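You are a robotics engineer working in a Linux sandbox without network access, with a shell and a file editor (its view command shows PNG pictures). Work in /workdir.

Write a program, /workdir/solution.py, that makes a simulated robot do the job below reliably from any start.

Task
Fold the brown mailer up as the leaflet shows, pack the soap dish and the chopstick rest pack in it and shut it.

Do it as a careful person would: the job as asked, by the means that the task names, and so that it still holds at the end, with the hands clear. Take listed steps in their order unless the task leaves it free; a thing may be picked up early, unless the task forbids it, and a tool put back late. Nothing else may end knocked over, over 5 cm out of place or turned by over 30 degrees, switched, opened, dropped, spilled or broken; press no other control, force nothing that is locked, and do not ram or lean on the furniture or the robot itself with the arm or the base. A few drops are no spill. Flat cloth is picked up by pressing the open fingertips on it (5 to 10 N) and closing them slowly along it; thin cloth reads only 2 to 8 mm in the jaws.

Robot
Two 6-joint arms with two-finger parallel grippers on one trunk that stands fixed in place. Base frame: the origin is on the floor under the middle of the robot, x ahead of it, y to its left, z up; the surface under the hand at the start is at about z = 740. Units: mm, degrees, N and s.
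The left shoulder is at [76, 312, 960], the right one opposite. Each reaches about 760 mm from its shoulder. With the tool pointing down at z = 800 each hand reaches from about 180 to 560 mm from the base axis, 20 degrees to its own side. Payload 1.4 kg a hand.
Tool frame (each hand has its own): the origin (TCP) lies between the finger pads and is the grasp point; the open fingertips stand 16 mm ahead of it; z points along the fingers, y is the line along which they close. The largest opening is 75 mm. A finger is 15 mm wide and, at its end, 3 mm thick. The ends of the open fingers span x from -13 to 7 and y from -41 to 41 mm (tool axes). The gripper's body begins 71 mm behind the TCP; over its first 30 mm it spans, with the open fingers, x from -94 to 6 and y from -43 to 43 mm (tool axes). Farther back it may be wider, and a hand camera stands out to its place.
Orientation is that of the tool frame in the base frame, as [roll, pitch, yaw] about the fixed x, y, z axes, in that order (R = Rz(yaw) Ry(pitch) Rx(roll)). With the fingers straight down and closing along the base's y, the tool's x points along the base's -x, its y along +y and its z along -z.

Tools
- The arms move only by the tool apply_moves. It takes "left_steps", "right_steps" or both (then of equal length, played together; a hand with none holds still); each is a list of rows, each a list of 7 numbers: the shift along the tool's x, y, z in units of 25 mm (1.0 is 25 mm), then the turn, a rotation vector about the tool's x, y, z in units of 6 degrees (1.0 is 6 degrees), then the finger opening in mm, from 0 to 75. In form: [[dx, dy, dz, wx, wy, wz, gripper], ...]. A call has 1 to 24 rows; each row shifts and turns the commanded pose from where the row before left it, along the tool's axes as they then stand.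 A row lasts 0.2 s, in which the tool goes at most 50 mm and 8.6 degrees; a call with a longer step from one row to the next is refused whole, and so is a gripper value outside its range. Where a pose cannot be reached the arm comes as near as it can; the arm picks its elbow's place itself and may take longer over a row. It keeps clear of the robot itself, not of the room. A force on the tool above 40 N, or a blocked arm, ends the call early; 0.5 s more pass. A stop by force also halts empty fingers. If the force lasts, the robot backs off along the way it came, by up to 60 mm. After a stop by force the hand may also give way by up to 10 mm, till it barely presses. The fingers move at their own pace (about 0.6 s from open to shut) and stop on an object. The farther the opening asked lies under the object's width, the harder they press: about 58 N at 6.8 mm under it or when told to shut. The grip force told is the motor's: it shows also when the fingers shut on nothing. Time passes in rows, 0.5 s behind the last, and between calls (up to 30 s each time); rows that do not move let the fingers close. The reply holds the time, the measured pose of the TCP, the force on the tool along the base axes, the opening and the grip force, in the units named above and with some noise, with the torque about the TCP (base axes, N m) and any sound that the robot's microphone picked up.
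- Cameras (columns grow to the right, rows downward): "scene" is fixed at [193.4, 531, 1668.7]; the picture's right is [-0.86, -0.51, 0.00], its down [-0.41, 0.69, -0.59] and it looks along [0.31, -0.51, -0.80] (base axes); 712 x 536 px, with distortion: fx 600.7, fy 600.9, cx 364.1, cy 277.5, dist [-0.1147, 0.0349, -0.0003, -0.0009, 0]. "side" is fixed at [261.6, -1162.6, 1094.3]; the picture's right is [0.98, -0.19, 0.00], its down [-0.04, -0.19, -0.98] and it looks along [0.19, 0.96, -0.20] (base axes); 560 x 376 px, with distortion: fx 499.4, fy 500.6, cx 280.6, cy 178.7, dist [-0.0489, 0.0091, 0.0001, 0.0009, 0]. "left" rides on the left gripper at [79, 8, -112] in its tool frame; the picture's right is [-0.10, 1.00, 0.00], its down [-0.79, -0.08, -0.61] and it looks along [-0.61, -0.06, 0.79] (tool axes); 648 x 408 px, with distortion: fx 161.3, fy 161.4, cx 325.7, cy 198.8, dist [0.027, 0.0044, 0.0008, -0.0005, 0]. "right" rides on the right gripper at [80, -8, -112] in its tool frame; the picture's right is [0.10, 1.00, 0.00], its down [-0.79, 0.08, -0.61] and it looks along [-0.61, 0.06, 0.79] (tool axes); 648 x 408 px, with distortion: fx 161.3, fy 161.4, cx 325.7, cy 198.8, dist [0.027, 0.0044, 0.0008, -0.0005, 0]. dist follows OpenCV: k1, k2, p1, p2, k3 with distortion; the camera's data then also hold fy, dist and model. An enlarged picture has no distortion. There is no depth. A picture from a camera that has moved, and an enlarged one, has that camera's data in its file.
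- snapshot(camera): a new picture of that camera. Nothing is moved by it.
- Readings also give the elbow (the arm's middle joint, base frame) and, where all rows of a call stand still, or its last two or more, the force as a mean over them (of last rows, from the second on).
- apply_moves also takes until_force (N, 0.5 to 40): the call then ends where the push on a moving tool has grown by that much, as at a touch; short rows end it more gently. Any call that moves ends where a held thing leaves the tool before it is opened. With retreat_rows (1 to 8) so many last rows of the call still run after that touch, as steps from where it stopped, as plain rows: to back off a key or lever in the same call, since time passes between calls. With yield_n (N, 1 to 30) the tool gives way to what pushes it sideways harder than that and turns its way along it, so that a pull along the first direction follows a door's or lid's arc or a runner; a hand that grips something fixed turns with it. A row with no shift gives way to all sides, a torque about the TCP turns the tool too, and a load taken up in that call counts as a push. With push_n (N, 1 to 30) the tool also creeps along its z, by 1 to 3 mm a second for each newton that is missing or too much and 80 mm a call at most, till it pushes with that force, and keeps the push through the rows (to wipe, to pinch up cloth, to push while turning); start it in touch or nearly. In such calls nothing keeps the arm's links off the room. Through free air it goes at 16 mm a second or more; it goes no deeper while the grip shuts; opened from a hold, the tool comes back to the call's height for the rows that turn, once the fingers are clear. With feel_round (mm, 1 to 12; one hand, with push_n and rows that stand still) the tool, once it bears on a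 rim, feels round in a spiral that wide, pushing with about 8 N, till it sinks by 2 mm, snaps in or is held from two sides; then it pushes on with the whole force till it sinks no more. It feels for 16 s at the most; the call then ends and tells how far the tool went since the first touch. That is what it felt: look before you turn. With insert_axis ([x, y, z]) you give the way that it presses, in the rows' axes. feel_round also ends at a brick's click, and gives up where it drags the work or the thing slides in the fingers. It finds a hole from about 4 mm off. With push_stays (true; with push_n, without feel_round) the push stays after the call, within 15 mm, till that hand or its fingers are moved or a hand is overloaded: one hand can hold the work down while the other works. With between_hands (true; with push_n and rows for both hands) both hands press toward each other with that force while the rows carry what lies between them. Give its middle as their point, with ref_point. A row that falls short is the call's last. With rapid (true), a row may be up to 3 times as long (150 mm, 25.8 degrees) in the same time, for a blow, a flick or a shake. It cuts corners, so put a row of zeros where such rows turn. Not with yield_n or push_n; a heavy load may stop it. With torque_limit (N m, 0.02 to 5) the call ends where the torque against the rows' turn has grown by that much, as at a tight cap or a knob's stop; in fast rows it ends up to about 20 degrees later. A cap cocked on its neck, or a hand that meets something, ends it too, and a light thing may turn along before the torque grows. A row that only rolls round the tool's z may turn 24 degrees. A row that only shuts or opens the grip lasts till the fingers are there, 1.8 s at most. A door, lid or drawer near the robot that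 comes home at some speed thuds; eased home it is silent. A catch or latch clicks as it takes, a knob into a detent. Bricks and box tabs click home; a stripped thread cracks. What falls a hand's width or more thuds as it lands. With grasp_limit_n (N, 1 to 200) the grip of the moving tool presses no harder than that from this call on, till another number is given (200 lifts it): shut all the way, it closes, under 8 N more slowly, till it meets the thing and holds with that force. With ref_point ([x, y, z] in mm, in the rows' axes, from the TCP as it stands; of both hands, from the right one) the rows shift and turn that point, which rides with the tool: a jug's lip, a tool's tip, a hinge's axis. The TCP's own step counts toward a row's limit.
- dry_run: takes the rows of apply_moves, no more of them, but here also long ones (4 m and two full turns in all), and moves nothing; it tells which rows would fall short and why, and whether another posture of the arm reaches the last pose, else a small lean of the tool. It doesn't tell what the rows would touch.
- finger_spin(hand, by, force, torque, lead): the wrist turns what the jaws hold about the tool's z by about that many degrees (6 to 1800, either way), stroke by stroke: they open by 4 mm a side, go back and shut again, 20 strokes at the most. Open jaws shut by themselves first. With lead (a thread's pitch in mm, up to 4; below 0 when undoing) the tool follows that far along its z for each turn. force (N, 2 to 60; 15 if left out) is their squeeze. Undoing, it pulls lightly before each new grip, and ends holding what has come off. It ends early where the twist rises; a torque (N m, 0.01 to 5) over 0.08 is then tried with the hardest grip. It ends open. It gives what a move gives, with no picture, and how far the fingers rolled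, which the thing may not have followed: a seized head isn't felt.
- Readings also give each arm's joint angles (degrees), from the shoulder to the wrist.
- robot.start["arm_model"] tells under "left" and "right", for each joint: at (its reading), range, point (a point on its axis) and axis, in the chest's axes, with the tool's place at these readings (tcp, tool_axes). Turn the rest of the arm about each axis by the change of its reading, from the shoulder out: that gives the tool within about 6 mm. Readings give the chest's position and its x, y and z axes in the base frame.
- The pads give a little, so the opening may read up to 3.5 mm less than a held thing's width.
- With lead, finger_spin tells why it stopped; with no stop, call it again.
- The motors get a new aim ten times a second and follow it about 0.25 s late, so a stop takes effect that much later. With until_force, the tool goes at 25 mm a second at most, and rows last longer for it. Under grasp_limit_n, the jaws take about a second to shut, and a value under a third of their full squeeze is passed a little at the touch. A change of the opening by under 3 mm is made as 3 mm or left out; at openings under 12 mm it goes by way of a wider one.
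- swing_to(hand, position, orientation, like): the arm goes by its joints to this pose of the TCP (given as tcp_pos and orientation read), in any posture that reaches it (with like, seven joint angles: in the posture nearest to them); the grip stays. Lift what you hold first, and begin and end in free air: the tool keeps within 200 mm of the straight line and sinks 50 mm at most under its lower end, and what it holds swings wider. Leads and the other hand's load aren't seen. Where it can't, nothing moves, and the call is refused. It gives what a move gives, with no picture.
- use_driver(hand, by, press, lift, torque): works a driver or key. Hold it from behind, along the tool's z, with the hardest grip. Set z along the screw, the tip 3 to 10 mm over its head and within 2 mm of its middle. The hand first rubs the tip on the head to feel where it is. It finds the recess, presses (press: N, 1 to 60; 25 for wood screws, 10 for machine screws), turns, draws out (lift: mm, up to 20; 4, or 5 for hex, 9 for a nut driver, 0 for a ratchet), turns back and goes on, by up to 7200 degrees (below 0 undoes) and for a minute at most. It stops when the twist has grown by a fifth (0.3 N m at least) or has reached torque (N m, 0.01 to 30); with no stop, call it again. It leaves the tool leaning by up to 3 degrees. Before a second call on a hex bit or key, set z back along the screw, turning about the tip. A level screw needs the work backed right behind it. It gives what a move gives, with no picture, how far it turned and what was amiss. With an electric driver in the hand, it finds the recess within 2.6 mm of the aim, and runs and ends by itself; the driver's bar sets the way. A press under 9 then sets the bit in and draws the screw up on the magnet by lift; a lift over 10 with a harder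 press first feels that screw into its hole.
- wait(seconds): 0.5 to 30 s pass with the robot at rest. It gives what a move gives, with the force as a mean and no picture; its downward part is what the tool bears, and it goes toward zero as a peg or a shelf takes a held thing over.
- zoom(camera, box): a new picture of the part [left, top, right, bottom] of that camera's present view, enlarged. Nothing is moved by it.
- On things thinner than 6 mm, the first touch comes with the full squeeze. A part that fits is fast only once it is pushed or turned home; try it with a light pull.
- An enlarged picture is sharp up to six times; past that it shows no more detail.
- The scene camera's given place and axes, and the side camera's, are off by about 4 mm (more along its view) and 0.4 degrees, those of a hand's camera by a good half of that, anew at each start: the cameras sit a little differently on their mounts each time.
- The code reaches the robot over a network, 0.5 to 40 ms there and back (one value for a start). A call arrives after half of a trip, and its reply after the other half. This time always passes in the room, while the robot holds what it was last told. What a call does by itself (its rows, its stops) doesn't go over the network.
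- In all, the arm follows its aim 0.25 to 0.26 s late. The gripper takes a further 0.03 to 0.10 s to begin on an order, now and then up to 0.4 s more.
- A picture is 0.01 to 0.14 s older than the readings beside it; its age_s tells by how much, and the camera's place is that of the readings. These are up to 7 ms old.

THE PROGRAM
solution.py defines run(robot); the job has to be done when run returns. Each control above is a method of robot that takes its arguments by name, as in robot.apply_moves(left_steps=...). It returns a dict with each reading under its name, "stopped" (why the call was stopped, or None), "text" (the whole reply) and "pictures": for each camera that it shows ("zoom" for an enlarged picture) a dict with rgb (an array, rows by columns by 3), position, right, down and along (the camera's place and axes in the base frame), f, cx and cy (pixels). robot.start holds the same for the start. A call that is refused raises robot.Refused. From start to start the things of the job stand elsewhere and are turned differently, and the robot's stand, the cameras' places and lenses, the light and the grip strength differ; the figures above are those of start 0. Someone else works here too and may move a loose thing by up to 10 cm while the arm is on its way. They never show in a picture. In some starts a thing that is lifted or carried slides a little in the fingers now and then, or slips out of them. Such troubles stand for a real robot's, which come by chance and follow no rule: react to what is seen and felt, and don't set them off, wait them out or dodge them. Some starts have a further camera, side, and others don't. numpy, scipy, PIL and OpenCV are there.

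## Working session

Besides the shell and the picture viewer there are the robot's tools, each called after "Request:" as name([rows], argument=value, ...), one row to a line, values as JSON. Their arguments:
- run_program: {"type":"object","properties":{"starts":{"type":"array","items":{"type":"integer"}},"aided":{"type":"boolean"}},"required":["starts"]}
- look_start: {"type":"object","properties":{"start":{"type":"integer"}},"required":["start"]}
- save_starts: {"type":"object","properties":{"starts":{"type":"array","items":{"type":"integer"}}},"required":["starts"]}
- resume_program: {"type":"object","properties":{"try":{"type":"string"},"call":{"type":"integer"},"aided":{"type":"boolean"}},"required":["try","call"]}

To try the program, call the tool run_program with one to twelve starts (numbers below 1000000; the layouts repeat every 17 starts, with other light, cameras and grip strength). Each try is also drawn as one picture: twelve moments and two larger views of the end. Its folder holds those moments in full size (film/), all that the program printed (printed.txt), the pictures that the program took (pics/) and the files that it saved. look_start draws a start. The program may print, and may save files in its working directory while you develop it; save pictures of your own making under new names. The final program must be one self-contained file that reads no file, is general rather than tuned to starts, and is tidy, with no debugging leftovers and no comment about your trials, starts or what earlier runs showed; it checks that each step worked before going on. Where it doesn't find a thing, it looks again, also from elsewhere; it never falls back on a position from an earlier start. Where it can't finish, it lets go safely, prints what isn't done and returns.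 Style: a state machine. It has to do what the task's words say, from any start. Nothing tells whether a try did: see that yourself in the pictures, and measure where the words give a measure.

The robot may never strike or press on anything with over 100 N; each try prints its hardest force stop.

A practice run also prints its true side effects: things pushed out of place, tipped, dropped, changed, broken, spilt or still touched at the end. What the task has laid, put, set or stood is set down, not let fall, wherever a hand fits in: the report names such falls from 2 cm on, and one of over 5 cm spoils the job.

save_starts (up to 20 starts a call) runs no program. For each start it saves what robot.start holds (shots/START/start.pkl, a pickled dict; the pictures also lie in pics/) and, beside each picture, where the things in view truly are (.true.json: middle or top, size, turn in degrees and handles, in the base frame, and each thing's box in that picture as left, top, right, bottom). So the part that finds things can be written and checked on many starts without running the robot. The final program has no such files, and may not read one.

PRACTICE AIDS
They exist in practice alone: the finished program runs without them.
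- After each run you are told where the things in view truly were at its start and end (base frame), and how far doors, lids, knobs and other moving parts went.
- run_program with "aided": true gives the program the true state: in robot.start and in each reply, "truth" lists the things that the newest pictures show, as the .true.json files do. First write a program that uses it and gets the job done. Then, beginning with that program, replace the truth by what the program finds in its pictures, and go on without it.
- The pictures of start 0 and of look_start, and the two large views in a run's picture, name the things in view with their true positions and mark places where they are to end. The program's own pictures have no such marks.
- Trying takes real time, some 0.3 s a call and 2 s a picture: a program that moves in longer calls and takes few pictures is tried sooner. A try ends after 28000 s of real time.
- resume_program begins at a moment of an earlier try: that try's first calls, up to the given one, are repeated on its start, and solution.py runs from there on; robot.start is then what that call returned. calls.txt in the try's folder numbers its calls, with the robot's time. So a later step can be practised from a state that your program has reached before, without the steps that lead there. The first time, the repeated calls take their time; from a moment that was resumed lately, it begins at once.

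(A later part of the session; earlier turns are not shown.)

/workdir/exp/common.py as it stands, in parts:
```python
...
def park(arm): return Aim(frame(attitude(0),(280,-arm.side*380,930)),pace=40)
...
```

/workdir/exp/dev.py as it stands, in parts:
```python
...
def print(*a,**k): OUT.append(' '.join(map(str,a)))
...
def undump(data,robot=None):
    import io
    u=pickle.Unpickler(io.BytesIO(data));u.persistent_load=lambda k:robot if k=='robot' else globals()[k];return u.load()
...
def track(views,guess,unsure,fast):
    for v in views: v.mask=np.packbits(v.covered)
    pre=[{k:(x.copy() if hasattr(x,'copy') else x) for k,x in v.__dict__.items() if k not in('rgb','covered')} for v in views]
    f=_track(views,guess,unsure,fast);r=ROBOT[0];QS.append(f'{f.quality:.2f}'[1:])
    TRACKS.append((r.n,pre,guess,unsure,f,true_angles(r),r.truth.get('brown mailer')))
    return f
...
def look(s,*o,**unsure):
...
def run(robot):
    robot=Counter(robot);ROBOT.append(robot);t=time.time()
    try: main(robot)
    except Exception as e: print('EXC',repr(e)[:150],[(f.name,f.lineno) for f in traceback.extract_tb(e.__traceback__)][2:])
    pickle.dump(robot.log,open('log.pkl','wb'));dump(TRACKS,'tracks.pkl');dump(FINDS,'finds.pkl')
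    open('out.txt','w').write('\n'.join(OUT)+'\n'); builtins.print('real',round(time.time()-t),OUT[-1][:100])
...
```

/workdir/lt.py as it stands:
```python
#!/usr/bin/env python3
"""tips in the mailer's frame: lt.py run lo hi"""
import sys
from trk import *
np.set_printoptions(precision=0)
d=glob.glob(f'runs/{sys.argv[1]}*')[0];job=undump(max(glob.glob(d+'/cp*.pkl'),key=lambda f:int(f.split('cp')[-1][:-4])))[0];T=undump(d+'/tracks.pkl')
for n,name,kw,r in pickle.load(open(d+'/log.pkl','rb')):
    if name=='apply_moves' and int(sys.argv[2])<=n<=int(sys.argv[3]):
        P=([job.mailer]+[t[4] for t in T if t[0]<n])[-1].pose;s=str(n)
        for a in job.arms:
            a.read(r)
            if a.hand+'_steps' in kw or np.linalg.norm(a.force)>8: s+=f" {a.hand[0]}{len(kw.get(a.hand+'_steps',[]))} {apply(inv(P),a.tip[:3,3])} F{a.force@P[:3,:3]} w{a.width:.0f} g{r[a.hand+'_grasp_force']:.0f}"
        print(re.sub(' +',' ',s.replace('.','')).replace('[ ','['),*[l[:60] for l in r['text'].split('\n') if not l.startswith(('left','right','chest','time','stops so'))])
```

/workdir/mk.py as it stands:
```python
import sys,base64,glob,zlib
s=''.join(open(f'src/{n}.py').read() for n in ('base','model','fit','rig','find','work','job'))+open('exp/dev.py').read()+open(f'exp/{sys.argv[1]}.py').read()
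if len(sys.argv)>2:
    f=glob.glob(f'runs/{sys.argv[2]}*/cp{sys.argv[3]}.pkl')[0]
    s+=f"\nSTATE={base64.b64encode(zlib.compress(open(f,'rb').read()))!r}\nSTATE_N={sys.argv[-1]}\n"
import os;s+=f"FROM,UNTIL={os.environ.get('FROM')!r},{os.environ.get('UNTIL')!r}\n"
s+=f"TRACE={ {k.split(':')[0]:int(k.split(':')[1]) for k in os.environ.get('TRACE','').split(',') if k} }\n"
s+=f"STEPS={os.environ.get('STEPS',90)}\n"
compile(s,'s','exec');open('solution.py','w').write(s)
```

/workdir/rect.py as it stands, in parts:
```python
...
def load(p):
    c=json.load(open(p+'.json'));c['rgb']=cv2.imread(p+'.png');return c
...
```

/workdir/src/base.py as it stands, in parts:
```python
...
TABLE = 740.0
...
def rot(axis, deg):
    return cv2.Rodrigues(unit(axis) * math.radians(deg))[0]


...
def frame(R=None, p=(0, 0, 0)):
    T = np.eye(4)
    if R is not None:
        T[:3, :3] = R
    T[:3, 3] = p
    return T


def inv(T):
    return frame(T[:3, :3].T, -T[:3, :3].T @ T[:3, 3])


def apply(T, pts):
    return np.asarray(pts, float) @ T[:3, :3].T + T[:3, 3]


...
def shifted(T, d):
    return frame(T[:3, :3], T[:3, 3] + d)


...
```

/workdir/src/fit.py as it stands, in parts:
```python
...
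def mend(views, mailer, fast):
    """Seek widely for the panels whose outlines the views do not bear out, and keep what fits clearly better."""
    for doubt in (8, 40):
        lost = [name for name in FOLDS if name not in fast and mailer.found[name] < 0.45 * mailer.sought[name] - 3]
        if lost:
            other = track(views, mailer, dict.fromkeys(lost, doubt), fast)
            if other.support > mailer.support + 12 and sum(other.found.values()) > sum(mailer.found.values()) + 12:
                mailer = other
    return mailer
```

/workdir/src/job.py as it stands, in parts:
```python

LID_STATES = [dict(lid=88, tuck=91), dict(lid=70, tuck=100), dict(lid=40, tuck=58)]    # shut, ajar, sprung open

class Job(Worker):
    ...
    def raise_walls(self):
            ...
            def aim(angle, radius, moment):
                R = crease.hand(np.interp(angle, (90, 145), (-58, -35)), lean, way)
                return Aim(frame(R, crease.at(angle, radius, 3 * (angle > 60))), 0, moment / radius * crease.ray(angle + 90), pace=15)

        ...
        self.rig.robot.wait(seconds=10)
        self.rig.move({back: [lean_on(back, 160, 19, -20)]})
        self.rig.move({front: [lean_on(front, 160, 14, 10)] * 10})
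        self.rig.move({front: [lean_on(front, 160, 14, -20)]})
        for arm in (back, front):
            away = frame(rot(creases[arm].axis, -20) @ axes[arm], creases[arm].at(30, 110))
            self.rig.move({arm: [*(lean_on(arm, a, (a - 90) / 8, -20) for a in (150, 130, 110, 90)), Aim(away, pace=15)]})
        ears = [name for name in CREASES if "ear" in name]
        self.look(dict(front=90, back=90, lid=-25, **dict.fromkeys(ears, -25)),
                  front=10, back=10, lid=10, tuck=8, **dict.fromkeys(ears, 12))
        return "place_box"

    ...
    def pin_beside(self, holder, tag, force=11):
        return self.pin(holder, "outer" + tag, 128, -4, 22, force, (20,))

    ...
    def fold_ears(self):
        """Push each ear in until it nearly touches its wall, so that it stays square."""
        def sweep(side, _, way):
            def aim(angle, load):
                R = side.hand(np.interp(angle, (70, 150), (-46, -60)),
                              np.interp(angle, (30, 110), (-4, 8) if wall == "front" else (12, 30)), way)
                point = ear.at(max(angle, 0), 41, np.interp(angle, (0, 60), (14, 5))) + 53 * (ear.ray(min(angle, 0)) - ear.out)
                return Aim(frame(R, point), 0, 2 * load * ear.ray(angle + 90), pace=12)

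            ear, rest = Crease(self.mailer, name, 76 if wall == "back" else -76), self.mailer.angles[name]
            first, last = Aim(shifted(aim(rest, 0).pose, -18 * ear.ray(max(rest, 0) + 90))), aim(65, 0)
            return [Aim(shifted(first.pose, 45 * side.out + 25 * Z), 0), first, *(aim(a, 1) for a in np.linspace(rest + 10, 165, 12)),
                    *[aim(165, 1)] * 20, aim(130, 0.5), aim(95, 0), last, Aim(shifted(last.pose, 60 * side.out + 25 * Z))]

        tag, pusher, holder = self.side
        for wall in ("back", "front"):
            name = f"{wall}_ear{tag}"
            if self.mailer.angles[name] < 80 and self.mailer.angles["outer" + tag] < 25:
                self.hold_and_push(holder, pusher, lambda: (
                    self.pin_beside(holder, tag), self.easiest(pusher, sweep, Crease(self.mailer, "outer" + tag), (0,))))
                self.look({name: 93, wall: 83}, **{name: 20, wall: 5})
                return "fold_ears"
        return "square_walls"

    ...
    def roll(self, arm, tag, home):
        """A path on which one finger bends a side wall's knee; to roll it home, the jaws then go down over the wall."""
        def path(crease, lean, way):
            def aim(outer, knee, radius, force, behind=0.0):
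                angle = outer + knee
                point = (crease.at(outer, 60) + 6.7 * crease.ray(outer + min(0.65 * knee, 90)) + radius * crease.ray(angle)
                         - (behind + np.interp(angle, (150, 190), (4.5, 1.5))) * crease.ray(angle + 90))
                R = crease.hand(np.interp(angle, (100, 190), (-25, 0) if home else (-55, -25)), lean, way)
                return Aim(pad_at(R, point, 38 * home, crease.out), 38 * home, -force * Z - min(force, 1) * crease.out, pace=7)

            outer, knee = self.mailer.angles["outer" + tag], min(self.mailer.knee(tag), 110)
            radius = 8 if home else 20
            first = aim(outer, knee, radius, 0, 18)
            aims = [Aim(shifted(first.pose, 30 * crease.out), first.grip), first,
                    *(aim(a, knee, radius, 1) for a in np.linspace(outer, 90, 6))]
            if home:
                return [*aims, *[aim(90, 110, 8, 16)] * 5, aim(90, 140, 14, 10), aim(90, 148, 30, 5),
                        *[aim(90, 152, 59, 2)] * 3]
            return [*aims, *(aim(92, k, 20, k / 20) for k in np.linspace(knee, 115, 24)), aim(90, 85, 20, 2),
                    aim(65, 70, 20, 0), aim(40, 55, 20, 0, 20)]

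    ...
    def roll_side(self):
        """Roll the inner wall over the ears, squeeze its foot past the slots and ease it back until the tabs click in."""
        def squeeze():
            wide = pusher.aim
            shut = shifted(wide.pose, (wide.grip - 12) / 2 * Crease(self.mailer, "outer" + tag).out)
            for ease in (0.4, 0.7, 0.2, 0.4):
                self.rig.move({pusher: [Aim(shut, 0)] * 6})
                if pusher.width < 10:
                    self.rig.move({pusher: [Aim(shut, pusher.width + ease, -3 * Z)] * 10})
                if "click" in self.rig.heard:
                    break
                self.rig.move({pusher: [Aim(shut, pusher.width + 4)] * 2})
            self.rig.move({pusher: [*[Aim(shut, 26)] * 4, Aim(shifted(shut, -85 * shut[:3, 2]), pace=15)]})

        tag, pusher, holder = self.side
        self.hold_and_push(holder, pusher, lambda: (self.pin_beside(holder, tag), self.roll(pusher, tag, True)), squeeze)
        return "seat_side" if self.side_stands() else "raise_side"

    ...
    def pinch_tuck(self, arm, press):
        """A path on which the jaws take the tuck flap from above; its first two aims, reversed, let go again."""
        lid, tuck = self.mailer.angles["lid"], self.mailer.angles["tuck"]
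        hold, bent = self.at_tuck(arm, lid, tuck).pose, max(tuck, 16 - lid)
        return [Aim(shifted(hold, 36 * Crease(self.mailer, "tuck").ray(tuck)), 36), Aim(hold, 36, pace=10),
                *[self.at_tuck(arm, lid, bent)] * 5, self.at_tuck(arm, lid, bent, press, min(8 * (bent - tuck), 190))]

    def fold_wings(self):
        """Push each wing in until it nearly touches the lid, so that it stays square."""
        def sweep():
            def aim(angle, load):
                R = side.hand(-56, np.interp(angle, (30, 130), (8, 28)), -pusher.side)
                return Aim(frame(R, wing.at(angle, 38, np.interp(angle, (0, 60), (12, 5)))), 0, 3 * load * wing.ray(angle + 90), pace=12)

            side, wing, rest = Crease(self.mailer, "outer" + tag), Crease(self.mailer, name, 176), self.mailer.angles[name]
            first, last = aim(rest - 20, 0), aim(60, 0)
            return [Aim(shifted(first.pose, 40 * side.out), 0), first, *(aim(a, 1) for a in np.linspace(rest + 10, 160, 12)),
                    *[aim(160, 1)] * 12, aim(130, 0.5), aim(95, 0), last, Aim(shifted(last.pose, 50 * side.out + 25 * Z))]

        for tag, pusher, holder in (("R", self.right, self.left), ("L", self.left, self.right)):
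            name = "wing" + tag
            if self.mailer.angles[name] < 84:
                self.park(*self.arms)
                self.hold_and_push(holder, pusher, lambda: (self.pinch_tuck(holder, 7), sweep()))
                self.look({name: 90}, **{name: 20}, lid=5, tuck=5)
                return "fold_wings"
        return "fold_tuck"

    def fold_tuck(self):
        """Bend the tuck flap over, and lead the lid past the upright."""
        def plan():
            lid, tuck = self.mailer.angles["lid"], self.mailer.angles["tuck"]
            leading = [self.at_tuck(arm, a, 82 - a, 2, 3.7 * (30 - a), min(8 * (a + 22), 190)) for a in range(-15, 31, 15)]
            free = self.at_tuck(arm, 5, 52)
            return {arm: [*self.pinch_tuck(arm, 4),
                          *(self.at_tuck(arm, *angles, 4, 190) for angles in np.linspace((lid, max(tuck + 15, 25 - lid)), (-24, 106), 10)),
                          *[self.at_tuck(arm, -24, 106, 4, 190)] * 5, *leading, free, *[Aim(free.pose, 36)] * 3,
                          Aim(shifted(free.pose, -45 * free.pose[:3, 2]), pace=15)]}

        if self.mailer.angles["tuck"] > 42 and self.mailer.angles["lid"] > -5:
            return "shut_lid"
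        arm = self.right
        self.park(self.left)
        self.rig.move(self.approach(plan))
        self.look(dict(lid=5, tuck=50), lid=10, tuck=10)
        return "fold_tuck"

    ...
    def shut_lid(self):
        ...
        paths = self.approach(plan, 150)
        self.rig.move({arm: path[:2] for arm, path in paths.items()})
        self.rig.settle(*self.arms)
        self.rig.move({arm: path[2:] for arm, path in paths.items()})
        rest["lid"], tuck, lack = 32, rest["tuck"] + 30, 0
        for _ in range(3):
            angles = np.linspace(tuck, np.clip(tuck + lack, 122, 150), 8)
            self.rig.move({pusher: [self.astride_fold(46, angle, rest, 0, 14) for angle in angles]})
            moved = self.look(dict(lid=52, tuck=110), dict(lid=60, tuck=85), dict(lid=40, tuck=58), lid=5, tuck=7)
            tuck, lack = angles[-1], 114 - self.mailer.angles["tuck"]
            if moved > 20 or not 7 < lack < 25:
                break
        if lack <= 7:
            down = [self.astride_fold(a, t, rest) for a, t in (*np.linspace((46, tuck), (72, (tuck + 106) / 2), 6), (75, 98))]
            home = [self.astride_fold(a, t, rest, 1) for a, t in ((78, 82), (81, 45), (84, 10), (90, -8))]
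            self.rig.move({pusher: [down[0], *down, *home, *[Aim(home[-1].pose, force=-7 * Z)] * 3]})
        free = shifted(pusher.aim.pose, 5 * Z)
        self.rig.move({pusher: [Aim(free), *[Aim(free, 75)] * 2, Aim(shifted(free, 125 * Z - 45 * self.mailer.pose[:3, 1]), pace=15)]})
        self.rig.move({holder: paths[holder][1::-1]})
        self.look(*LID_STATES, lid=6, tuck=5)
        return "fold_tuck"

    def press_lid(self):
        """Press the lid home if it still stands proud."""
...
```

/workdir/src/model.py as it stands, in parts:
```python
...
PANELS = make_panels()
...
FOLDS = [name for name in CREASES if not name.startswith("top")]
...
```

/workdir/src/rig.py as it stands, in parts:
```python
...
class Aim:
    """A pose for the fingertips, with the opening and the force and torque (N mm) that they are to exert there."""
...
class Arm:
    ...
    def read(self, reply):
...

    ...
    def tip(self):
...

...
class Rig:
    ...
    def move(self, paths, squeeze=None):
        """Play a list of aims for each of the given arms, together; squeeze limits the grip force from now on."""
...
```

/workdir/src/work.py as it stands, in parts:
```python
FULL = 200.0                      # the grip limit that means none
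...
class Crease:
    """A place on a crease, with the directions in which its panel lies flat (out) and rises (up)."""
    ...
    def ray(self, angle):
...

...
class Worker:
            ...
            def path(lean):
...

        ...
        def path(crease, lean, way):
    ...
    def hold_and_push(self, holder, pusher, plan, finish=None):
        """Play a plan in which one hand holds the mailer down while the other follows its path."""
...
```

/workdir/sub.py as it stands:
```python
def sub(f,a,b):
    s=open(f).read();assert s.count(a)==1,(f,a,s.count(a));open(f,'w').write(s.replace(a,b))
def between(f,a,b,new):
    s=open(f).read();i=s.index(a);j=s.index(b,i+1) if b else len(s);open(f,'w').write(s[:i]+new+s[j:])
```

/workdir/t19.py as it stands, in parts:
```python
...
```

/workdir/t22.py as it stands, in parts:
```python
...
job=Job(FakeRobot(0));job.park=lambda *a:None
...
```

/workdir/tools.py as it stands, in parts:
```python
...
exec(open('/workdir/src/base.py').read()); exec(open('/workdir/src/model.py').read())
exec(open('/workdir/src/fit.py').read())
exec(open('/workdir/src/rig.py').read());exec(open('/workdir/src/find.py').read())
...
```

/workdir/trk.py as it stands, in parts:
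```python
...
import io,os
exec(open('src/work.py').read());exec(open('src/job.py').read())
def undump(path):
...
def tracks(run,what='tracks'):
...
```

```bash
cd /workdir && python3 - <<'E'
from sub import *
sub('lt.py',"T=undump(d+'/tracks.pkl')","T=[(int(f.split('cp')[-1][:-4])-1,0,0,0,undump(f)[0].mailer) for f in sorted(glob.glob(d+'/cp*.pkl'),key=lambda f:int(f.split('cp')[-1][:-4]))] if not os.path.exists(d+'/tracks.pkl') else undump(d+'/tracks.pkl')")
sub('lt.py',"import sys\n","import sys,os\n")
E
./lt.py 073_start6 400 470 | sed 's/ l0 [^r]*r/ r/' | cut -c1-90; echo; ./lt.py 073_start7 349 392 | sed 's/ l0 [^r]*r/ r/' | cut -c1-90 | sed -n '4,8p;17,30p'; python3 t19.py 069 | cut -c1-150; python3 t19.py 073 | grep -v 'start[67]' | cut -c1-150
```

```text
401 l9 [-30 -5 34] F[-1 1 1] w0 g42 r9 [205 -6 54] F[1 -0 1] w38 g0
406 l8 [-32 -8 2] F[-3 -3 15] w0 g42 r8 [178 -7 50] F[1 -2 1] w38 g0
407 r1 [178 -6 51] F[2 0 0] w38 g0
408 r1 [178 -4 54] F[0 1 -1] w38 g0
409 r1 [179 -4 55] F[-0 4 -2] w38 g0
410 r24 [107 -5 61] F[5 -5 19] w38 g0
411 r10 [105 -5 57] F[10 -9 32] w37 g0
412 r6 [94 -2 60] F[4 -10 28] w4 g54
413 r10 [94 -0 57] F[4 -8 30] w6 g7
414 r2 [93 2 60] F[3 -10 29] w10 g1
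415 r6 [94 3 60] F[5 -9 30] w4 g54
416 r10 [93 6 54] F[4 -9 28] w11 g32
417 r2 [90 9 38] F[2 -5 15] w18 g21
418 r6 [90 9 38] F[5 -6 16] w17 g54
419 r2 [88 9 30] F[1 -2 8] w22 g3
420 r6 [88 9 30] F[4 -5 13] w19 g54
421 r2 [87 7 22] F[1 0 3] w24 g3
422 r10 [93 -36 87] F[0 2 -2] w27 g0
423 l7 [-26 -1 40] F[-0 -0 -2] w0 g41
428 l7 [-32 -8 35] F[-0 -0 1] w0 g42 r7 [180 -3 76] F[-0 -0 1] w38 g0
433 l8 [-32 -9 2] F[-2 0 15] w0 g41 r8 [153 0 74] F[0 0 0] w38 g0
434 r1 [153 -2 73] F[1 -2 1] w38 g0
435 r1 [154 -2 75] F[-2 4 -2] w38 g0
436 r1 [154 -3 77] F[0 2 -0] w38 g0
437 r24 [100 -3 60] F[3 -1 18] w37 g0
438 r10 [83 2 51] F[6 -9 26] w38 g1
439 r6 [94 5 43] F[3 -5 18] w8 g54
440 r10 [96 -2 9] F[-1 1 2] w9 g7
441 r2 [94 -1 10] F[-1 2 -0] w13 g1
442 r6 [95 -1 10] F[1 0 1] w8 g54
443 r10 [96 -2 9] F[1 -0 1] w9 g3
444 r2 [96 -3 9] F[1 -1 -1] w13 g0
445 r6 [96 -3 9] F[1 -0 1] w8 g54
446 r10 [96 -5 7] F[0 1 2] w9 g3
447 r2 [96 -4 8] F[-0 0 0] w13 g0
448 r6 [96 -4 8] F[0 0 1] w8 g54
449 r10 [96 -5 8] F[-1 -0 2] w9 g4
450 r2 [95 -3 9] F[-1 1 -0] w13 g0
451 r10 [93 -34 88] F[-1 1 -1] w26 g0
452 l7 [-30 -1 39] F[-0 -0 -3] w0 g41
457 l5 [-33 -7 33] F[1 -0 1] w0 g42 r5 [180 -5 73] F[-1 -3 1] w38 g0
462 l8 [-32 -9 2] F[-2 -0 13] w0 g42 r8 [149 -1 75] F[0 -1 0] w38 g0
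463 r1 [149 -3 73] F[0 2 -1] w38 g0
464 r1 [150 -3 74] F[1 1 -1] w38 g0
465 r1 [150 -5 75] F[1 -2 -0] w38 g0
466 r24 [109 -4 63] F[3 -4 20] w38 g0
467 r10 [107 -4 58] F[9 -11 32] w37 g0
468 r6 [96 4 61] F[2 -8 27] w0 g39
469 r10 [97 3 57] F[2 -9 31] w0 g39
470 r2 [97 6 66] F[-1 0 4] w8 g0 stopped in row 2 (right hand): the force on the tool pass

357 r1 [177 -6 56] F[-1 -1 -0] w38 g0
358 r24 [97 -20 30] F[0 -1 3] w38 g0
359 r10 [81 -10 6] F[0 -0 3] w38 g1
360 r6 [97 -9 7] F[-1 0 -2] w8 g54
361 r10 [98 -12 4] F[-1 -0 1] w9 g22
370 r10 [97 -10 5] F[-2 3 2] w9 g6
371 r10 [96 -39 86] F[-1 2 -1] w26 g0
372 l7 [-31 -1 44] F[0 1 -1] w0 g40
377 l14 [-414 -93 193] F[1 -1 0] w0 g40
378 r5 [97 -8 90] F[0 -1 -1] w0 g40
383 r2 [97 -4 68] F[1 -4 -1] w0 g39
384 r1 [97 -3 70] F[-0 -0 -2] w0 g40
385 r1 [95 -3 71] F[1 -1 0] w0 g40
386 r1 [95 -3 72] F[1 -1 0] w0 g40
387 r24 [96 -8 62] F[-1 3 15] w0 g39
388 r6 [93 -7 91] F[0 -1 -1] w0 g40
start14 416 0.0>8.6g36 9.0>9.5g1!!
start14 549 0.0>8.8g24 9.2>9.2g4 13.2>13.3g0 0.0>8.4g51 9.1>9.3g2 13.3>13.4g0 0.0>8.5g51 8.7>9.2g7!!
start2 467 0.0>8.6g42 9.0>8.6g23 12.6>13.0g0 0.0>8.3g53 9.0>9.4g3 13.4>13.3g0 0.0>8.3g53 8.5>8.6g32 12.6>12.6g0 0.0>8.3g53 8.7>8.6g28 12.6>13.0g0
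start2 596 0.0>8.3g53 8.7>9.4g7 13.4>13.3g0 0.0>8.6g53!! 9.3>9.4g3
start3 439 0.0>8.6g57 9.0>9.4g1 13.4>13.7g1 0.0>8.6g58 9.3>9.4g2 13.4>13.3g1 0.0>8.6g58 8.8>9.4g3 13.4>13.3g1 0.0>8.2g58 8.6>9.4g5 13.4>13.3g0
start3 468 0.0>14.4g58 0.0>14.8g58
start3 492
start3 523
start5 395 0.0>8.6g40 9.0>8.9g24!!
start5 514 0.0>8.4g54 8.8>9.3g3 13.3>13.5g0 0.0>8.4g54!! 9.1>9.3g3
start8 352 0.0>8.4g38 8.8>8.4g51 12.4>12.4g0 0.0>8.4g51 9.1>9.5g3 13.5>13.5g0 0.0>8.4g52 8.6>8.9g28 12.9>12.7g0 0.0>8.4g51!! 8.8>8.9g29
start8 478 0.0>8.6g39 9.0>9.5g1 13.5>13.5g0 0.0>8.4g51!! 9.1>9.5g2
start1 357 0.0>8.6g39 9.0>8.2g54!!
start1 470 0.0>8.6g40 9.0>9.2g1!!
start10 394 0.0>8.4g50 8.8>9.4g2 13.4>13.2g0 0.0>8.4g51 9.1>9.4g2 13.4>13.4g0 0.0>8.4g51!! 8.6>8.6g51
start10 516 0.0>8.4g50 8.8>9.4g2 13.4>13.2g0 0.0>8.4g51 9.1>9.4g2 13.4>13.4g0 0.0>8.4g51!! 8.6>8.9g28
start3 406 0.0>8.6g58 9.0>9.4g3 13.4>13.3g0 0.0>8.6g58!! 9.3>9.4g3
start3 523 0.0>8.6g45 9.0>9.4g2 13.4>13.7g0 0.0>8.6g59 9.3>9.4g4 13.4>13.3g0 0.0>8.6g58!! 8.8>9.4g4
start4 360 0.0>8.4g40 8.8>8.8g24 12.8>12.8g0 0.0>8.4g56 9.1>9.2g3 13.2>13.2g0 0.0>8.4g56 8.6>9.2g7 13.2>13.2g0 0.0>8.4g56 8.8>9.6g4 13.6>13.6g0
start4 517 0.0>8.4g56 8.8>9.6g3 13.6>13.6g0 0.0>8.4g56!! 9.1>9.6g3
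```

```bash
cd /workdir && cat > t25.py <<'E'
"""side wall trace: t25.py run tag"""
from trk import *
d=glob.glob(f'runs/{sys.argv[1]}*')[0];job=undump(max(glob.glob(d+'/cp*.pkl'),key=lambda f:int(f.split('cp')[-1][:-4])))[0]
tag=sys.argv[2];side={'R':'right','L':'left'}[tag];a=job.rig.arms[side];sg=1 if tag=='R' else -1
T={};last='';o=[];c=''
L=pickle.load(open(d+'/log.pkl','rb'))
for i,(n,name,kw,r) in enumerate(L):
    if name=='apply_moves':
        a.read(r);c+='!'*r['text'].count('click');g=r[side+'_grasp_force']
    for t in r.get('truth') or []: T[t['name']]=t
    if name=='zoom' and (i+1==len(L) or L[i+1][1]!='zoom') and 'brown mailer' in T:
        A=[T.get(f'brown mailer {side} {k}',{}).get('now',0) for k in('outer wall','wall top','inner wall')];b=T['brown mailer']
        P=frame(rot(Z,b['yaw']),(*b['centre'][:2],TABLE));p=apply(inv(P),a.tip[:3,3])
        s='%.0f/%.0f/%.0f'%tuple(A)
        if s!=last or c: o.append(f"{n}:{s} u{sg*p[0]-a.width/2:.0f}z{p[2]:.0f}w{a.width:.{int(a.width<14)}f}"+(f" F{a.force[2]:.0f}" if abs(a.force[2])>5 else '')+c);c=''
        last=s
print(' | '.join(o))
E
sed -i "s/dump(TRACKS,'tracks.pkl');dump(FINDS,'finds.pkl')/dump(TRACKS[-40:],'tracks.pkl');dump(FINDS,'finds.pkl')/" exp/dev.py
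TRACE=roll_side:3,raise_side:6 STEPS=1 python3 mk.py all 073_start7 349
```

```text
(no output)
```

Request:
resume_program(try="073_start7", call=349, aided=true)

```text
start 7: the program ran to its end; ended at 479 s after 162 calls; force stops 0; side effects: none; picture: runs/074_start7/film.png
truly, at the start (base frame, mm): brown mailer middle [425.0, 58.0, 741.0], turned -51.0 degrees; soap dish middle [485.0, 368.0, 749.0], turned 174.0 degrees; brown mailer inside top [428.0, 60.0, 743.0], turned -51.0 degrees; chopstick rest pack middle [447.0, -270.0, 748.0], turned 27.0 degrees; brown mailer left outer wall middle [344.0, 157.0, 741.0], turned to -0.0 degrees (shut 90.0, open 0.0); brown mailer left wall top middle [323.0, 183.0, 741.0], turned to 0.0 degrees (shut 90.0, open 0.0); brown mailer left front ear middle [283.0, 97.0, 741.0], turned to -0.0 degrees (shut 90.0, open 0.0); brown mailer left inner wall middle [303.0, 209.0, 741.0], turned to 0.0 degrees (shut 90.0, open 0.0); brown mailer front wall middle [357.0, 3.0, 741.0], turned to 0.0 degrees (shut 90.0, open 0.0); brown mailer left back ear middle [417.0, 205.0, 741.0], turned to 0.0 degrees (shut 90.0, open 0.0); brown mailer right front ear middle [434.0, -90.0, 741.0], turned to -0.0 degrees (shut 90.0, open 0.0); brown mailer back wall middle [493.0, 113.0, 741.0], turned to -0.0 degrees (shut 90.0, open 0.0); brown mailer left lid wing middle [492.0, 252.0, 741.0], turned to 0.0 degrees (shut 90.0, open 0.0); brown mailer right outer wall middle [506.0, -42.0, 741.0], turned to -0.0 degrees (shut 90.0, open 0.0); brown mailer lid middle [560.0, 167.0, 741.0], turned to -0.0 degrees (shut 90.0, open 0.0); brown mailer right wall top middle [527.0, -68.0, 741.0], turned to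 0.0 degrees (shut 90.0, open 0.0)
truly, at the end (base frame, mm): brown mailer middle [428.0, -1.0, 741.0], turned -85.0 degrees; soap dish middle [379.0, 462.0, 749.0], turned 179.0 degrees; brown mailer inside top [432.0, -1.0, 743.0], turned -85.0 degrees; chopstick rest pack middle [384.0, -463.0, 748.0], turned 0.0 degrees; brown mailer right wall top middle [435.0, -96.0, 802.0], turned to 81.7 degrees (shut 90.0, open 0.0); brown mailer front wall middle [370.0, -6.0, 771.0], turned to 88.0 degrees (shut 90.0, open 0.0); brown mailer right front ear middle [402.0, -98.0, 771.0], turned to 89.6 degrees (shut 90.0, open 0.0); brown mailer back wall middle [485.0, 4.0, 772.0], turned to 89.5 degrees (shut 90.0, open 0.0); brown mailer right inner wall middle [435.0, -92.0, 773.0], turned to 97.6 degrees (shut 90.0, open 0.0); brown mailer right outer wall middle [436.0, -99.0, 772.0], turned to 89.6 degrees (shut 90.0, open 0.0); brown mailer left front ear middle [357.0, 114.0, 770.0], turned to -7.4 degrees (shut 90.0, open 0.0); brown mailer left outer wall middle [418.0, 127.0, 742.0], turned to 0.0 degrees (shut 90.0, open 0.0); brown mailer right back ear middle [468.0, -93.0, 770.0], turned to 89.6 degrees (shut 90.0, open 0.0); brown mailer left back ear middle [488.0, 121.0, 770.0], turned to -29.0 degrees (shut 90.0, open 0.0); brown mailer lid middle [503.0, 5.0, 855.0], turned to -17.9 degrees (shut 90.0, open 0.0); brown mailer right lid wing middle [512.0, -104.0, 855.0], turned to -0.0 degrees (shut 90.0, open 0.0)
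truly, parts that move: brown mailer left outer wall turns from 90 (shut) to 0 (open) degrees: -0 at the start, -0 to 0.1 on the way, 0 at the end; brown mailer left wall top turns from 90 (shut) to 0 (open) degrees: 0 at the start, 0 to 0 on the way, -0 at the end; brown mailer left front ear turns from 90 (shut) to 0 (open) degrees: -0 at the start, -19.3 to -0 on the way, -7.4 at the end; brown mailer left inner wall turns from 90 (shut) to 0 (open) degrees: 0 at the start, 0 to 0 on the way, 0 at the end; brown mailer front wall turns from 90 (shut) to 0 (open) degrees: 0 at the start, 0 to 145 on the way, 88 at the end; brown mailer left back ear turns from 90 (shut) to 0 (open) degrees: 0 at the start, -54.9 to 0.1 on the way, -29 at the end; brown mailer right front ear turns from 90 (shut) to 0 (open) degrees: -0 at the start, -19.3 to 171.9 on the way, 89.6 at the end; brown mailer back wall turns from 90 (shut) to 0 (open) degrees: -0 at the start, -0 to 155.2 on the way, 89.5 at the end
real 256 ==seat_side 511
```

```bash
cd /workdir && python3 t25.py 074 R
```

```text
352:44/40/22 u188z53w38 | 369:45/43/22 u140z49w38 | 372:60/43/22 u125z59w38 | 375:72/43/22 u109z67w38 | 378:84/44/22 u92z69w38 | 381:90/76/28 u83z60w38 | 384:89/98/55 u78z32w38 | 390:89/98/56 u76z30w38 | 393:89/98/54 u70z23w38 | 396:89/98/52 u62z15w38 | 399:89/98/53 u61z7w38 | 405:90/70/110 u90z8w8.4 | 411:90/69/109 u90z5w12.9 | 414:90/70/110 u90z5w9.0 | 417:90/69/109 u90z5w10.4 | 420:90/71/109 u91z5w8.4 | 426:90/69/109 u87z8w12.6 | 429:90/70/110 u90z8w8.4 | 435:90/71/109 u90z6w9.5 | 447:90/75/104 u87z9w13.4 | 450:90/76/104 u90z9w8.4 | 456:90/78/102 u91z6w9.0 | 468:90/78/101 u87z7w12.3 | 471:90/79/101 u90z7w8.4 | 477:90/80/100 u90z5w9.8!! | 480:90/81/98 u89z5w12.9 | 483:90/82/98 u89z5w12.9 |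 486:90/82/99 u90z4w9.0 | 489:90/82/98 u81z6w26
```

```bash
cd /workdir && python3 - <<'E'
from sub import *
J='src/job.py'
sub(J,"radius = 8 if home else 20","radius = 14 if home else 20")
sub(J,"""[*aims, *[aim(90, 110, 8, 16)] * 5, aim(90, 140, 14, 10), aim(90, 148, 30, 5),""","""[*aims, *[aim(90, 110, 14, 11)] * 8, aim(90, 140, 18, 8), aim(90, 148, 30, 5),""")
between(J,"        def squeeze():","        tag, pusher, holder = self.side\n        self.hold_and_push(holder, pusher, lambda: (self.pin_beside(holder, tag), self.roll(pusher, tag, True))",'''        def squeeze():
            wide = pusher.aim
            low = shifted(wide.pose, (wide.grip - 12) / 2 * Crease(self.mailer, "outer" + tag).out)
            high = shifted(low, 12 * Z)
            if pusher.tip[2, 3] < TABLE + 25:
                self.rig.move({pusher: [Aim(low, 0)] * 6})
                for _ in range(6):
                    if "click" in self.rig.heard:
                        break
                    self.rig.move({pusher: [*[Aim(low, 13)] * 2, *[Aim(high, 13)] * 2, *[Aim(high, 0)] * 5,
                                            *[Aim(low, force=-14 * Z)] * 4, Aim(low)]}, 7)
            self.rig.move({pusher: [*[Aim(low, 26)] * 4, Aim(shifted(low, -85 * low[:3, 2]), pace=15)]}, FULL)

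''')
E
TRACE=roll_side:3,raise_side:6 STEPS=1 python3 mk.py all 073_start7 349
```

```text
(no output)
```

Request:
resume_program(try="073_start7", call=349, aided=true)

```text
start 7: the program ran to its end; ended at 464 s after 132 calls; force stops 0; side effects: none; picture: runs/075_start7/film.png
truly, at the start (base frame, mm): brown mailer middle [425.0, 58.0, 741.0], turned -51.0 degrees; soap dish middle [485.0, 368.0, 749.0], turned 174.0 degrees; brown mailer inside top [428.0, 60.0, 743.0], turned -51.0 degrees; chopstick rest pack middle [447.0, -270.0, 748.0], turned 27.0 degrees; brown mailer left outer wall middle [344.0, 157.0, 741.0], turned to -0.0 degrees (shut 90.0, open 0.0); brown mailer left wall top middle [323.0, 183.0, 741.0], turned to 0.0 degrees (shut 90.0, open 0.0); brown mailer left front ear middle [283.0, 97.0, 741.0], turned to -0.0 degrees (shut 90.0, open 0.0); brown mailer left inner wall middle [303.0, 209.0, 741.0], turned to 0.0 degrees (shut 90.0, open 0.0); brown mailer front wall middle [357.0, 3.0, 741.0], turned to 0.0 degrees (shut 90.0, open 0.0); brown mailer left back ear middle [417.0, 205.0, 741.0], turned to 0.0 degrees (shut 90.0, open 0.0); brown mailer right front ear middle [434.0, -90.0, 741.0], turned to -0.0 degrees (shut 90.0, open 0.0); brown mailer back wall middle [493.0, 113.0, 741.0], turned to -0.0 degrees (shut 90.0, open 0.0); brown mailer left lid wing middle [492.0, 252.0, 741.0], turned to 0.0 degrees (shut 90.0, open 0.0); brown mailer right outer wall middle [506.0, -42.0, 741.0], turned to -0.0 degrees (shut 90.0, open 0.0); brown mailer lid middle [560.0, 167.0, 741.0], turned to -0.0 degrees (shut 90.0, open 0.0); brown mailer right wall top middle [527.0, -68.0, 741.0], turned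 to 0.0 degrees (shut 90.0, open 0.0)
truly, at the end (base frame, mm): brown mailer middle [428.0, -1.0, 741.0], turned -85.0 degrees; soap dish middle [379.0, 462.0, 749.0], turned 179.0 degrees; brown mailer inside top [432.0, -1.0, 743.0], turned -85.0 degrees; chopstick rest pack middle [384.0, -463.0, 748.0], turned 0.0 degrees; brown mailer right wall top middle [435.0, -96.0, 802.0], turned to 81.1 degrees (shut 90.0, open 0.0); brown mailer front wall middle [369.0, -6.0, 771.0], turned to 88.0 degrees (shut 90.0, open 0.0); brown mailer right front ear middle [402.0, -99.0, 771.0], turned to 89.5 degrees (shut 90.0, open 0.0); brown mailer back wall middle [485.0, 3.0, 772.0], turned to 89.2 degrees (shut 90.0, open 0.0); brown mailer right inner wall middle [435.0, -92.0, 773.0], turned to 98.1 degrees (shut 90.0, open 0.0); brown mailer right outer wall middle [436.0, -100.0, 772.0], turned to 89.6 degrees (shut 90.0, open 0.0); brown mailer left front ear middle [356.0, 113.0, 770.0], turned to -7.4 degrees (shut 90.0, open 0.0); brown mailer left outer wall middle [417.0, 127.0, 742.0], turned to 0.0 degrees (shut 90.0, open 0.0); brown mailer right back ear middle [468.0, -94.0, 771.0], turned to 89.5 degrees (shut 90.0, open 0.0); brown mailer lid middle [504.0, 5.0, 855.0], turned to -17.9 degrees (shut 90.0, open 0.0); brown mailer left back ear middle [488.0, 121.0, 770.0], turned to -29.0 degrees (shut 90.0, open 0.0); brown mailer right lid wing middle [513.0, -104.0, 855.0], turned to -0.0 degrees (shut 90.0, open 0.0)
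truly, parts that move: brown mailer left outer wall turns from 90 (shut) to 0 (open) degrees: -0 at the start, -0 to -0 on the way, 0 at the end; brown mailer left wall top turns from 90 (shut) to 0 (open) degrees: 0 at the start, 0 to 0 on the way, -0 at the end; brown mailer left front ear turns from 90 (shut) to 0 (open) degrees: -0 at the start, -7.4 to -0 on the way, -7.4 at the end; brown mailer left inner wall turns from 90 (shut) to 0 (open) degrees: 0 at the start, 0 to 0 on the way, 0 at the end; brown mailer front wall turns from 90 (shut) to 0 (open) degrees: 0 at the start, 0 to 88 on the way, 88 at the end; brown mailer left back ear turns from 90 (shut) to 0 (open) degrees: 0 at the start, -29 to 0 on the way, -29 at the end; brown mailer right front ear turns from 90 (shut) to 0 (open) degrees: -0 at the start, -0 to 91 on the way, 89.5 at the end; brown mailer back wall turns from 90 (shut) to 0 (open) degrees: -0 at the start, -0 to 89.7 on the way, 89.2 at the end
real 137 ==seat_side 481
```

```bash
cd /workdir && python3 t25.py 075 R
```

```text
352:44/40/22 u187z60w38 | 369:46/42/22 u138z54w38 | 372:59/42/22 u122z66w38 | 375:70/43/22 u105z72w38 | 378:83/46/22 u88z72w38 | 381:89/74/31 u78z59w38 | 384:89/98/41 u73z40w38 | 393:89/98/49 u72z31w38 | 399:89/98/53 u61z8w38 | 405:90/70/110 u90z9w8.4 | 411:90/69/109 u88z23w13.4 | 414:90/76/104 u91z22w9.0 | 420:90/77/104 u92z20w9.0 F17 | 423:90/77/103 u92z20w9.0 F21 | 426:90/78/102 u91z20w9.0 F19 | 435:90/78/101 u89z19w12.9 | 438:90/79/101 u91z20w9.2 | 444:90/80/100 u92z17w9.5 F12!! | 447:90/81/99 u92z5w9.5 F12 | 459:90/81/98 u83z6w26
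```

```bash
cd /workdir && python3 - <<'E'
import pickle
L=pickle.load(open('runs/075_start7/log.pkl','rb'))
print([(n,r['right_grip_width'],round(r['right_grasp_force'])) for n,nm,k,r in L if nm=='apply_moves' and 402<n<452])
E
grep -h "seat_side" -A2 runs/073_start*/out.txt runs/069_start*/out.txt | grep -o "top[RL]=[0-9]*" | tr '\n' ' '
```

```text
[(403, 8.4, 54), (406, 8.4, 54), (409, 13.4, 0), (412, 9.0, 22), (415, 9.0, 21), (418, 9.0, 22), (421, 9.0, 22), (424, 9.0, 22), (427, 9.0, 21), (430, 9.0, 22), (433, 12.9, 0), (436, 9.2, 7), (439, 9.2, 7), (442, 9.5, 8), (445, 9.5, 8), (448, 9.2, 8), (451, 9.2, 7)]
topR=92 topL=93 topR=92 topL=93 topR=93 topL=94 topL=93 topR=86 topR=93 topL=93 topR=86 topL=93 topR=93 topL=91 topR=92 topL=93 
```

```bash
cd /workdir && python3 - <<'E'
from sub import *
J,F='src/job.py','src/fit.py'
sub(J,"Aim(low)]}, 7)","Aim(low)]}, 6)")
sub(J,'"""Roll the inner wall over the ears, squeeze its foot past the slots and ease it back until the tabs click in."""','"""Roll the inner wall over the ears, squeeze its foot to the slots, and stroke it down in a light grip until the tabs click."""')
sub(F,'''    for doubt in (8, 40):
        lost = [name for name in FOLDS if name not in fast and mailer.found[name] < 0.45 * mailer.sought[name] - 3]
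''','''    for doubt, as_one in ((8, False), (30, True), (40, False)):
        lost = [name for name in FOLDS if name not in fast and mailer.found[name] < 0.45 * mailer.sought[name] - 3]
        lost = [name for name in lost if not (as_one and PANELS[name][0] in lost)]
''')
sub(J,'''LID_STATES = [dict(lid=88, tuck=91), dict(lid=70, tuck=100), dict(lid=40, tuck=58)]    # shut, ajar, sprung open''',
'''# How the lid may stand once it has been drawn down: shut, ajar, sprung open, or stopped by its wings.
LID_STATES = [dict(lid=88, tuck=91), dict(lid=70, tuck=100), dict(lid=40, tuck=58), dict(lid=12, tuck=54)]''')
sub(J,"dict(lid=40, tuck=58), lid=5, tuck=7)","*LID_STATES[2:], lid=6, tuck=7)")
sub(J,'''        self.look(*LID_STATES, lid=6, tuck=5)
        return "fold_tuck"

    def press_lid''','''        self.look(*LID_STATES, lid=6, tuck=5)
        return "fold_wings" if self.mailer.angles["lid"] < 20 else "fold_tuck"

    def press_lid''')
sub(J,"lid=-25, **dict.fromkeys(ears, -25)),\n                  front=10, back=10, lid=10,","lid=-23, **dict.fromkeys(ears, -25)),\n                  front=10, back=10, lid=6,")
sub(J,"0, 3 * load * wing.ray(angle + 90), pace=12)","0, 3.5 * load * wing.ray(angle + 90), pace=12)")
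sub(J,"""np.linspace(rest + 10, 160, 12)),
                    *[aim(160, 1)] * 12,""","""np.linspace(rest + 10, 167, 12)),
                    *[aim(167, 1)] * 12,""")
between(J,'''        for tag, pusher, holder in (("R", self.right, self.left), ("L", self.left, self.right)):''',"    def fold_tuck",'''        enough = 89 if self.mailer.angles["tuck"] < 42 else 97
        for tag, pusher, holder in (("R", self.right, self.left), ("L", self.left, self.right)) * 2:
            name = "wing" + tag
            if self.mailer.angles[name] < enough:
                self.park(*self.arms)
                self.hold_and_push(holder, pusher, lambda: (self.pinch_tuck(holder, 7), sweep()))
                self.look({name: 92}, **{name: 15}, lid=5, tuck=5)
        return "fold_tuck" if min(self.mailer.angles["wing" + tag] for tag in "RL") > 84 else "fold_wings"

''')
s=open('exp/dev.py').read().replace("if k not in('rgb','covered')}","if k not in('rgb','covered','card','tone','thing','free')}").replace('TRACKS[-40:]','TRACKS');open('exp/dev.py','w').write(s)
E
python3 t22.py wR wL rollR; python3 mk.py all 073_start7 651
```

```text
rollR 20 24 28 | wR 11 7 3(l0/8far) | wL 11 7 2(r0/8far) | 
```

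Request:
resume_program(try="073_start7", call=651, aided=true)

```text
start 7: the program ran to its end; ended at 989 s after 119 calls; force stops 0; side effects: none; picture: runs/076_start7/film.png
truly, at the start (base frame, mm): brown mailer middle [425.0, 58.0, 741.0], turned -51.0 degrees; soap dish middle [485.0, 368.0, 749.0], turned 174.0 degrees; brown mailer inside top [428.0, 60.0, 743.0], turned -51.0 degrees; chopstick rest pack middle [447.0, -270.0, 748.0], turned 27.0 degrees; brown mailer left outer wall middle [344.0, 157.0, 741.0], turned to -0.0 degrees (shut 90.0, open 0.0); brown mailer left wall top middle [323.0, 183.0, 741.0], turned to 0.0 degrees (shut 90.0, open 0.0); brown mailer left front ear middle [283.0, 97.0, 741.0], turned to -0.0 degrees (shut 90.0, open 0.0); brown mailer left inner wall middle [303.0, 209.0, 741.0], turned to 0.0 degrees (shut 90.0, open 0.0); brown mailer front wall middle [357.0, 3.0, 741.0], turned to 0.0 degrees (shut 90.0, open 0.0); brown mailer left back ear middle [417.0, 205.0, 741.0], turned to 0.0 degrees (shut 90.0, open 0.0); brown mailer right front ear middle [434.0, -90.0, 741.0], turned to -0.0 degrees (shut 90.0, open 0.0); brown mailer back wall middle [493.0, 113.0, 741.0], turned to -0.0 degrees (shut 90.0, open 0.0); brown mailer left lid wing middle [492.0, 252.0, 741.0], turned to 0.0 degrees (shut 90.0, open 0.0); brown mailer right outer wall middle [506.0, -42.0, 741.0], turned to -0.0 degrees (shut 90.0, open 0.0); brown mailer lid middle [560.0, 167.0, 741.0], turned to -0.0 degrees (shut 90.0, open 0.0); brown mailer right wall top middle [527.0, -68.0, 741.0], turned to 0.0 degrees (shut 90.0, open 0.0)
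truly, at the end (base frame, mm): brown mailer middle [421.0, 2.0, 741.0], turned -92.0 degrees; soap dish middle [425.0, 40.0, 752.0], turned 176.0 degrees; brown mailer inside top [425.0, 2.0, 743.0], turned -92.0 degrees; chopstick rest pack middle [428.0, -32.0, 751.0], turned -4.0 degrees; brown mailer right wall top middle [419.0, -94.0, 802.0], turned to 85.5 degrees (shut 90.0, open 0.0); brown mailer left wall top middle [424.0, 97.0, 802.0], turned to 81.7 degrees (shut 90.0, open 0.0); brown mailer left front ear middle [392.0, 98.0, 771.0], turned to 89.7 degrees (shut 90.0, open 0.0); brown mailer right front ear middle [386.0, -92.0, 771.0], turned to 89.5 degrees (shut 90.0, open 0.0); brown mailer right outer wall middle [418.0, -97.0, 772.0], turned to 89.6 degrees (shut 90.0, open 0.0); brown mailer left outer wall middle [424.0, 100.0, 772.0], turned to 89.6 degrees (shut 90.0, open 0.0); brown mailer right inner wall middle [419.0, -90.0, 773.0], turned to 93.8 degrees (shut 90.0, open 0.0); brown mailer left inner wall middle [424.0, 93.0, 773.0], turned to 97.6 degrees (shut 90.0, open 0.0); brown mailer right lid wing middle [419.0, -84.0, 777.0], turned to 93.8 degrees (shut 90.0, open 0.0); brown mailer left lid wing middle [424.0, 86.0, 777.0], turned to 95.5 degrees (shut 90.0, open 0.0); brown mailer right back ear middle [450.0, -94.0, 770.0], turned to 89.5 degrees (shut 90.0, open 0.0); brown mailer left back ear middle [456.0, 96.0, 770.0], turned to 89.7 degrees (shut 90.0, open 0.0)
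truly, parts that move: brown mailer left outer wall turns from 90 (shut) to 0 (open) degrees: -0 at the start, -0.1 to 90.6 on the way, 89.6 at the end; brown mailer left wall top turns from 90 (shut) to 0 (open) degrees: 0 at the start, 0 to 98.1 on the way, 81.7 at the end; brown mailer left front ear turns from 90 (shut) to 0 (open) degrees: -0 at the start, -7.4 to 170.6 on the way, 89.7 at the end; brown mailer left inner wall turns from 90 (shut) to 0 (open) degrees: 0 at the start, 0 to 111.6 on the way, 97.6 at the end; brown mailer front wall turns from 90 (shut) to 0 (open) degrees: 0 at the start, 0 to 89.9 on the way, 89.2 at the end; brown mailer left back ear turns from 90 (shut) to 0 (open) degrees: 0 at the start, -29 to 159.1 on the way, 89.7 at the end; brown mailer right front ear turns from 90 (shut) to 0 (open) degrees: -0 at the start, -0 to 91 on the way, 89.5 at the end; brown mailer back wall turns from 90 (shut) to 0 (open) degrees: -0 at the start, -0 to 91.3 on the way, 91.2 at the end
real 509 ==None 770
```

```bash
cd /workdir && ./o 076 0 9999 150
```

```text
==shut_lid 651
[656] q.76 411,-2,-91 wingR=92
[667] q.59.60.53.75.57 410,-3,-92 lid=20 tuck=55
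[673] q.64.61.54.77.54 408,-3,-92 lid=6 tuck=52
==fold_wings 673
[690] q.78.78 414,0,-91
[707] q.75.77 415,-1,-92 wingL=93 BAD wingL:87/93
[724] q.71.77 420,3,-91 wingR=94
[741] q.79.79 421,2,-92 wingL=96
==fold_tuck 741
==shut_lid 741
[757] q.73.68.66.54.50 421,2,-92 lid=48 tuck=114
[765] q.79.71.48.53.50 421,2,-92 lid=91 tuck=88
==fold_tuck 765
==shut_lid 765
==press_lid 765
[770] q.75.65.50.48.75 421,2,-92
==None 770
```

```bash
cd /workdir
grep -n "def press_side" -A8 src/job.py | tail -6; TRACE=seat_side:3 STEPS=1 python3 mk.py all 073_start7 501
```

```text
274-            top = frame(crease.hand(tilt, lean, way), crease.at(90, 64, -5.5))
275-            return [Aim(shifted(top, -25 * top[:3, 2]), 0), Aim(shifted(top, 6 * Z)), *[Aim(top, force=-force * Z, pace=4)] * 6]
276-
277-        return self.easiest(arm, path, Crease(self.mailer, "outer" + tag, -4), (10,))
278-
279-    def seat_side(self):
```

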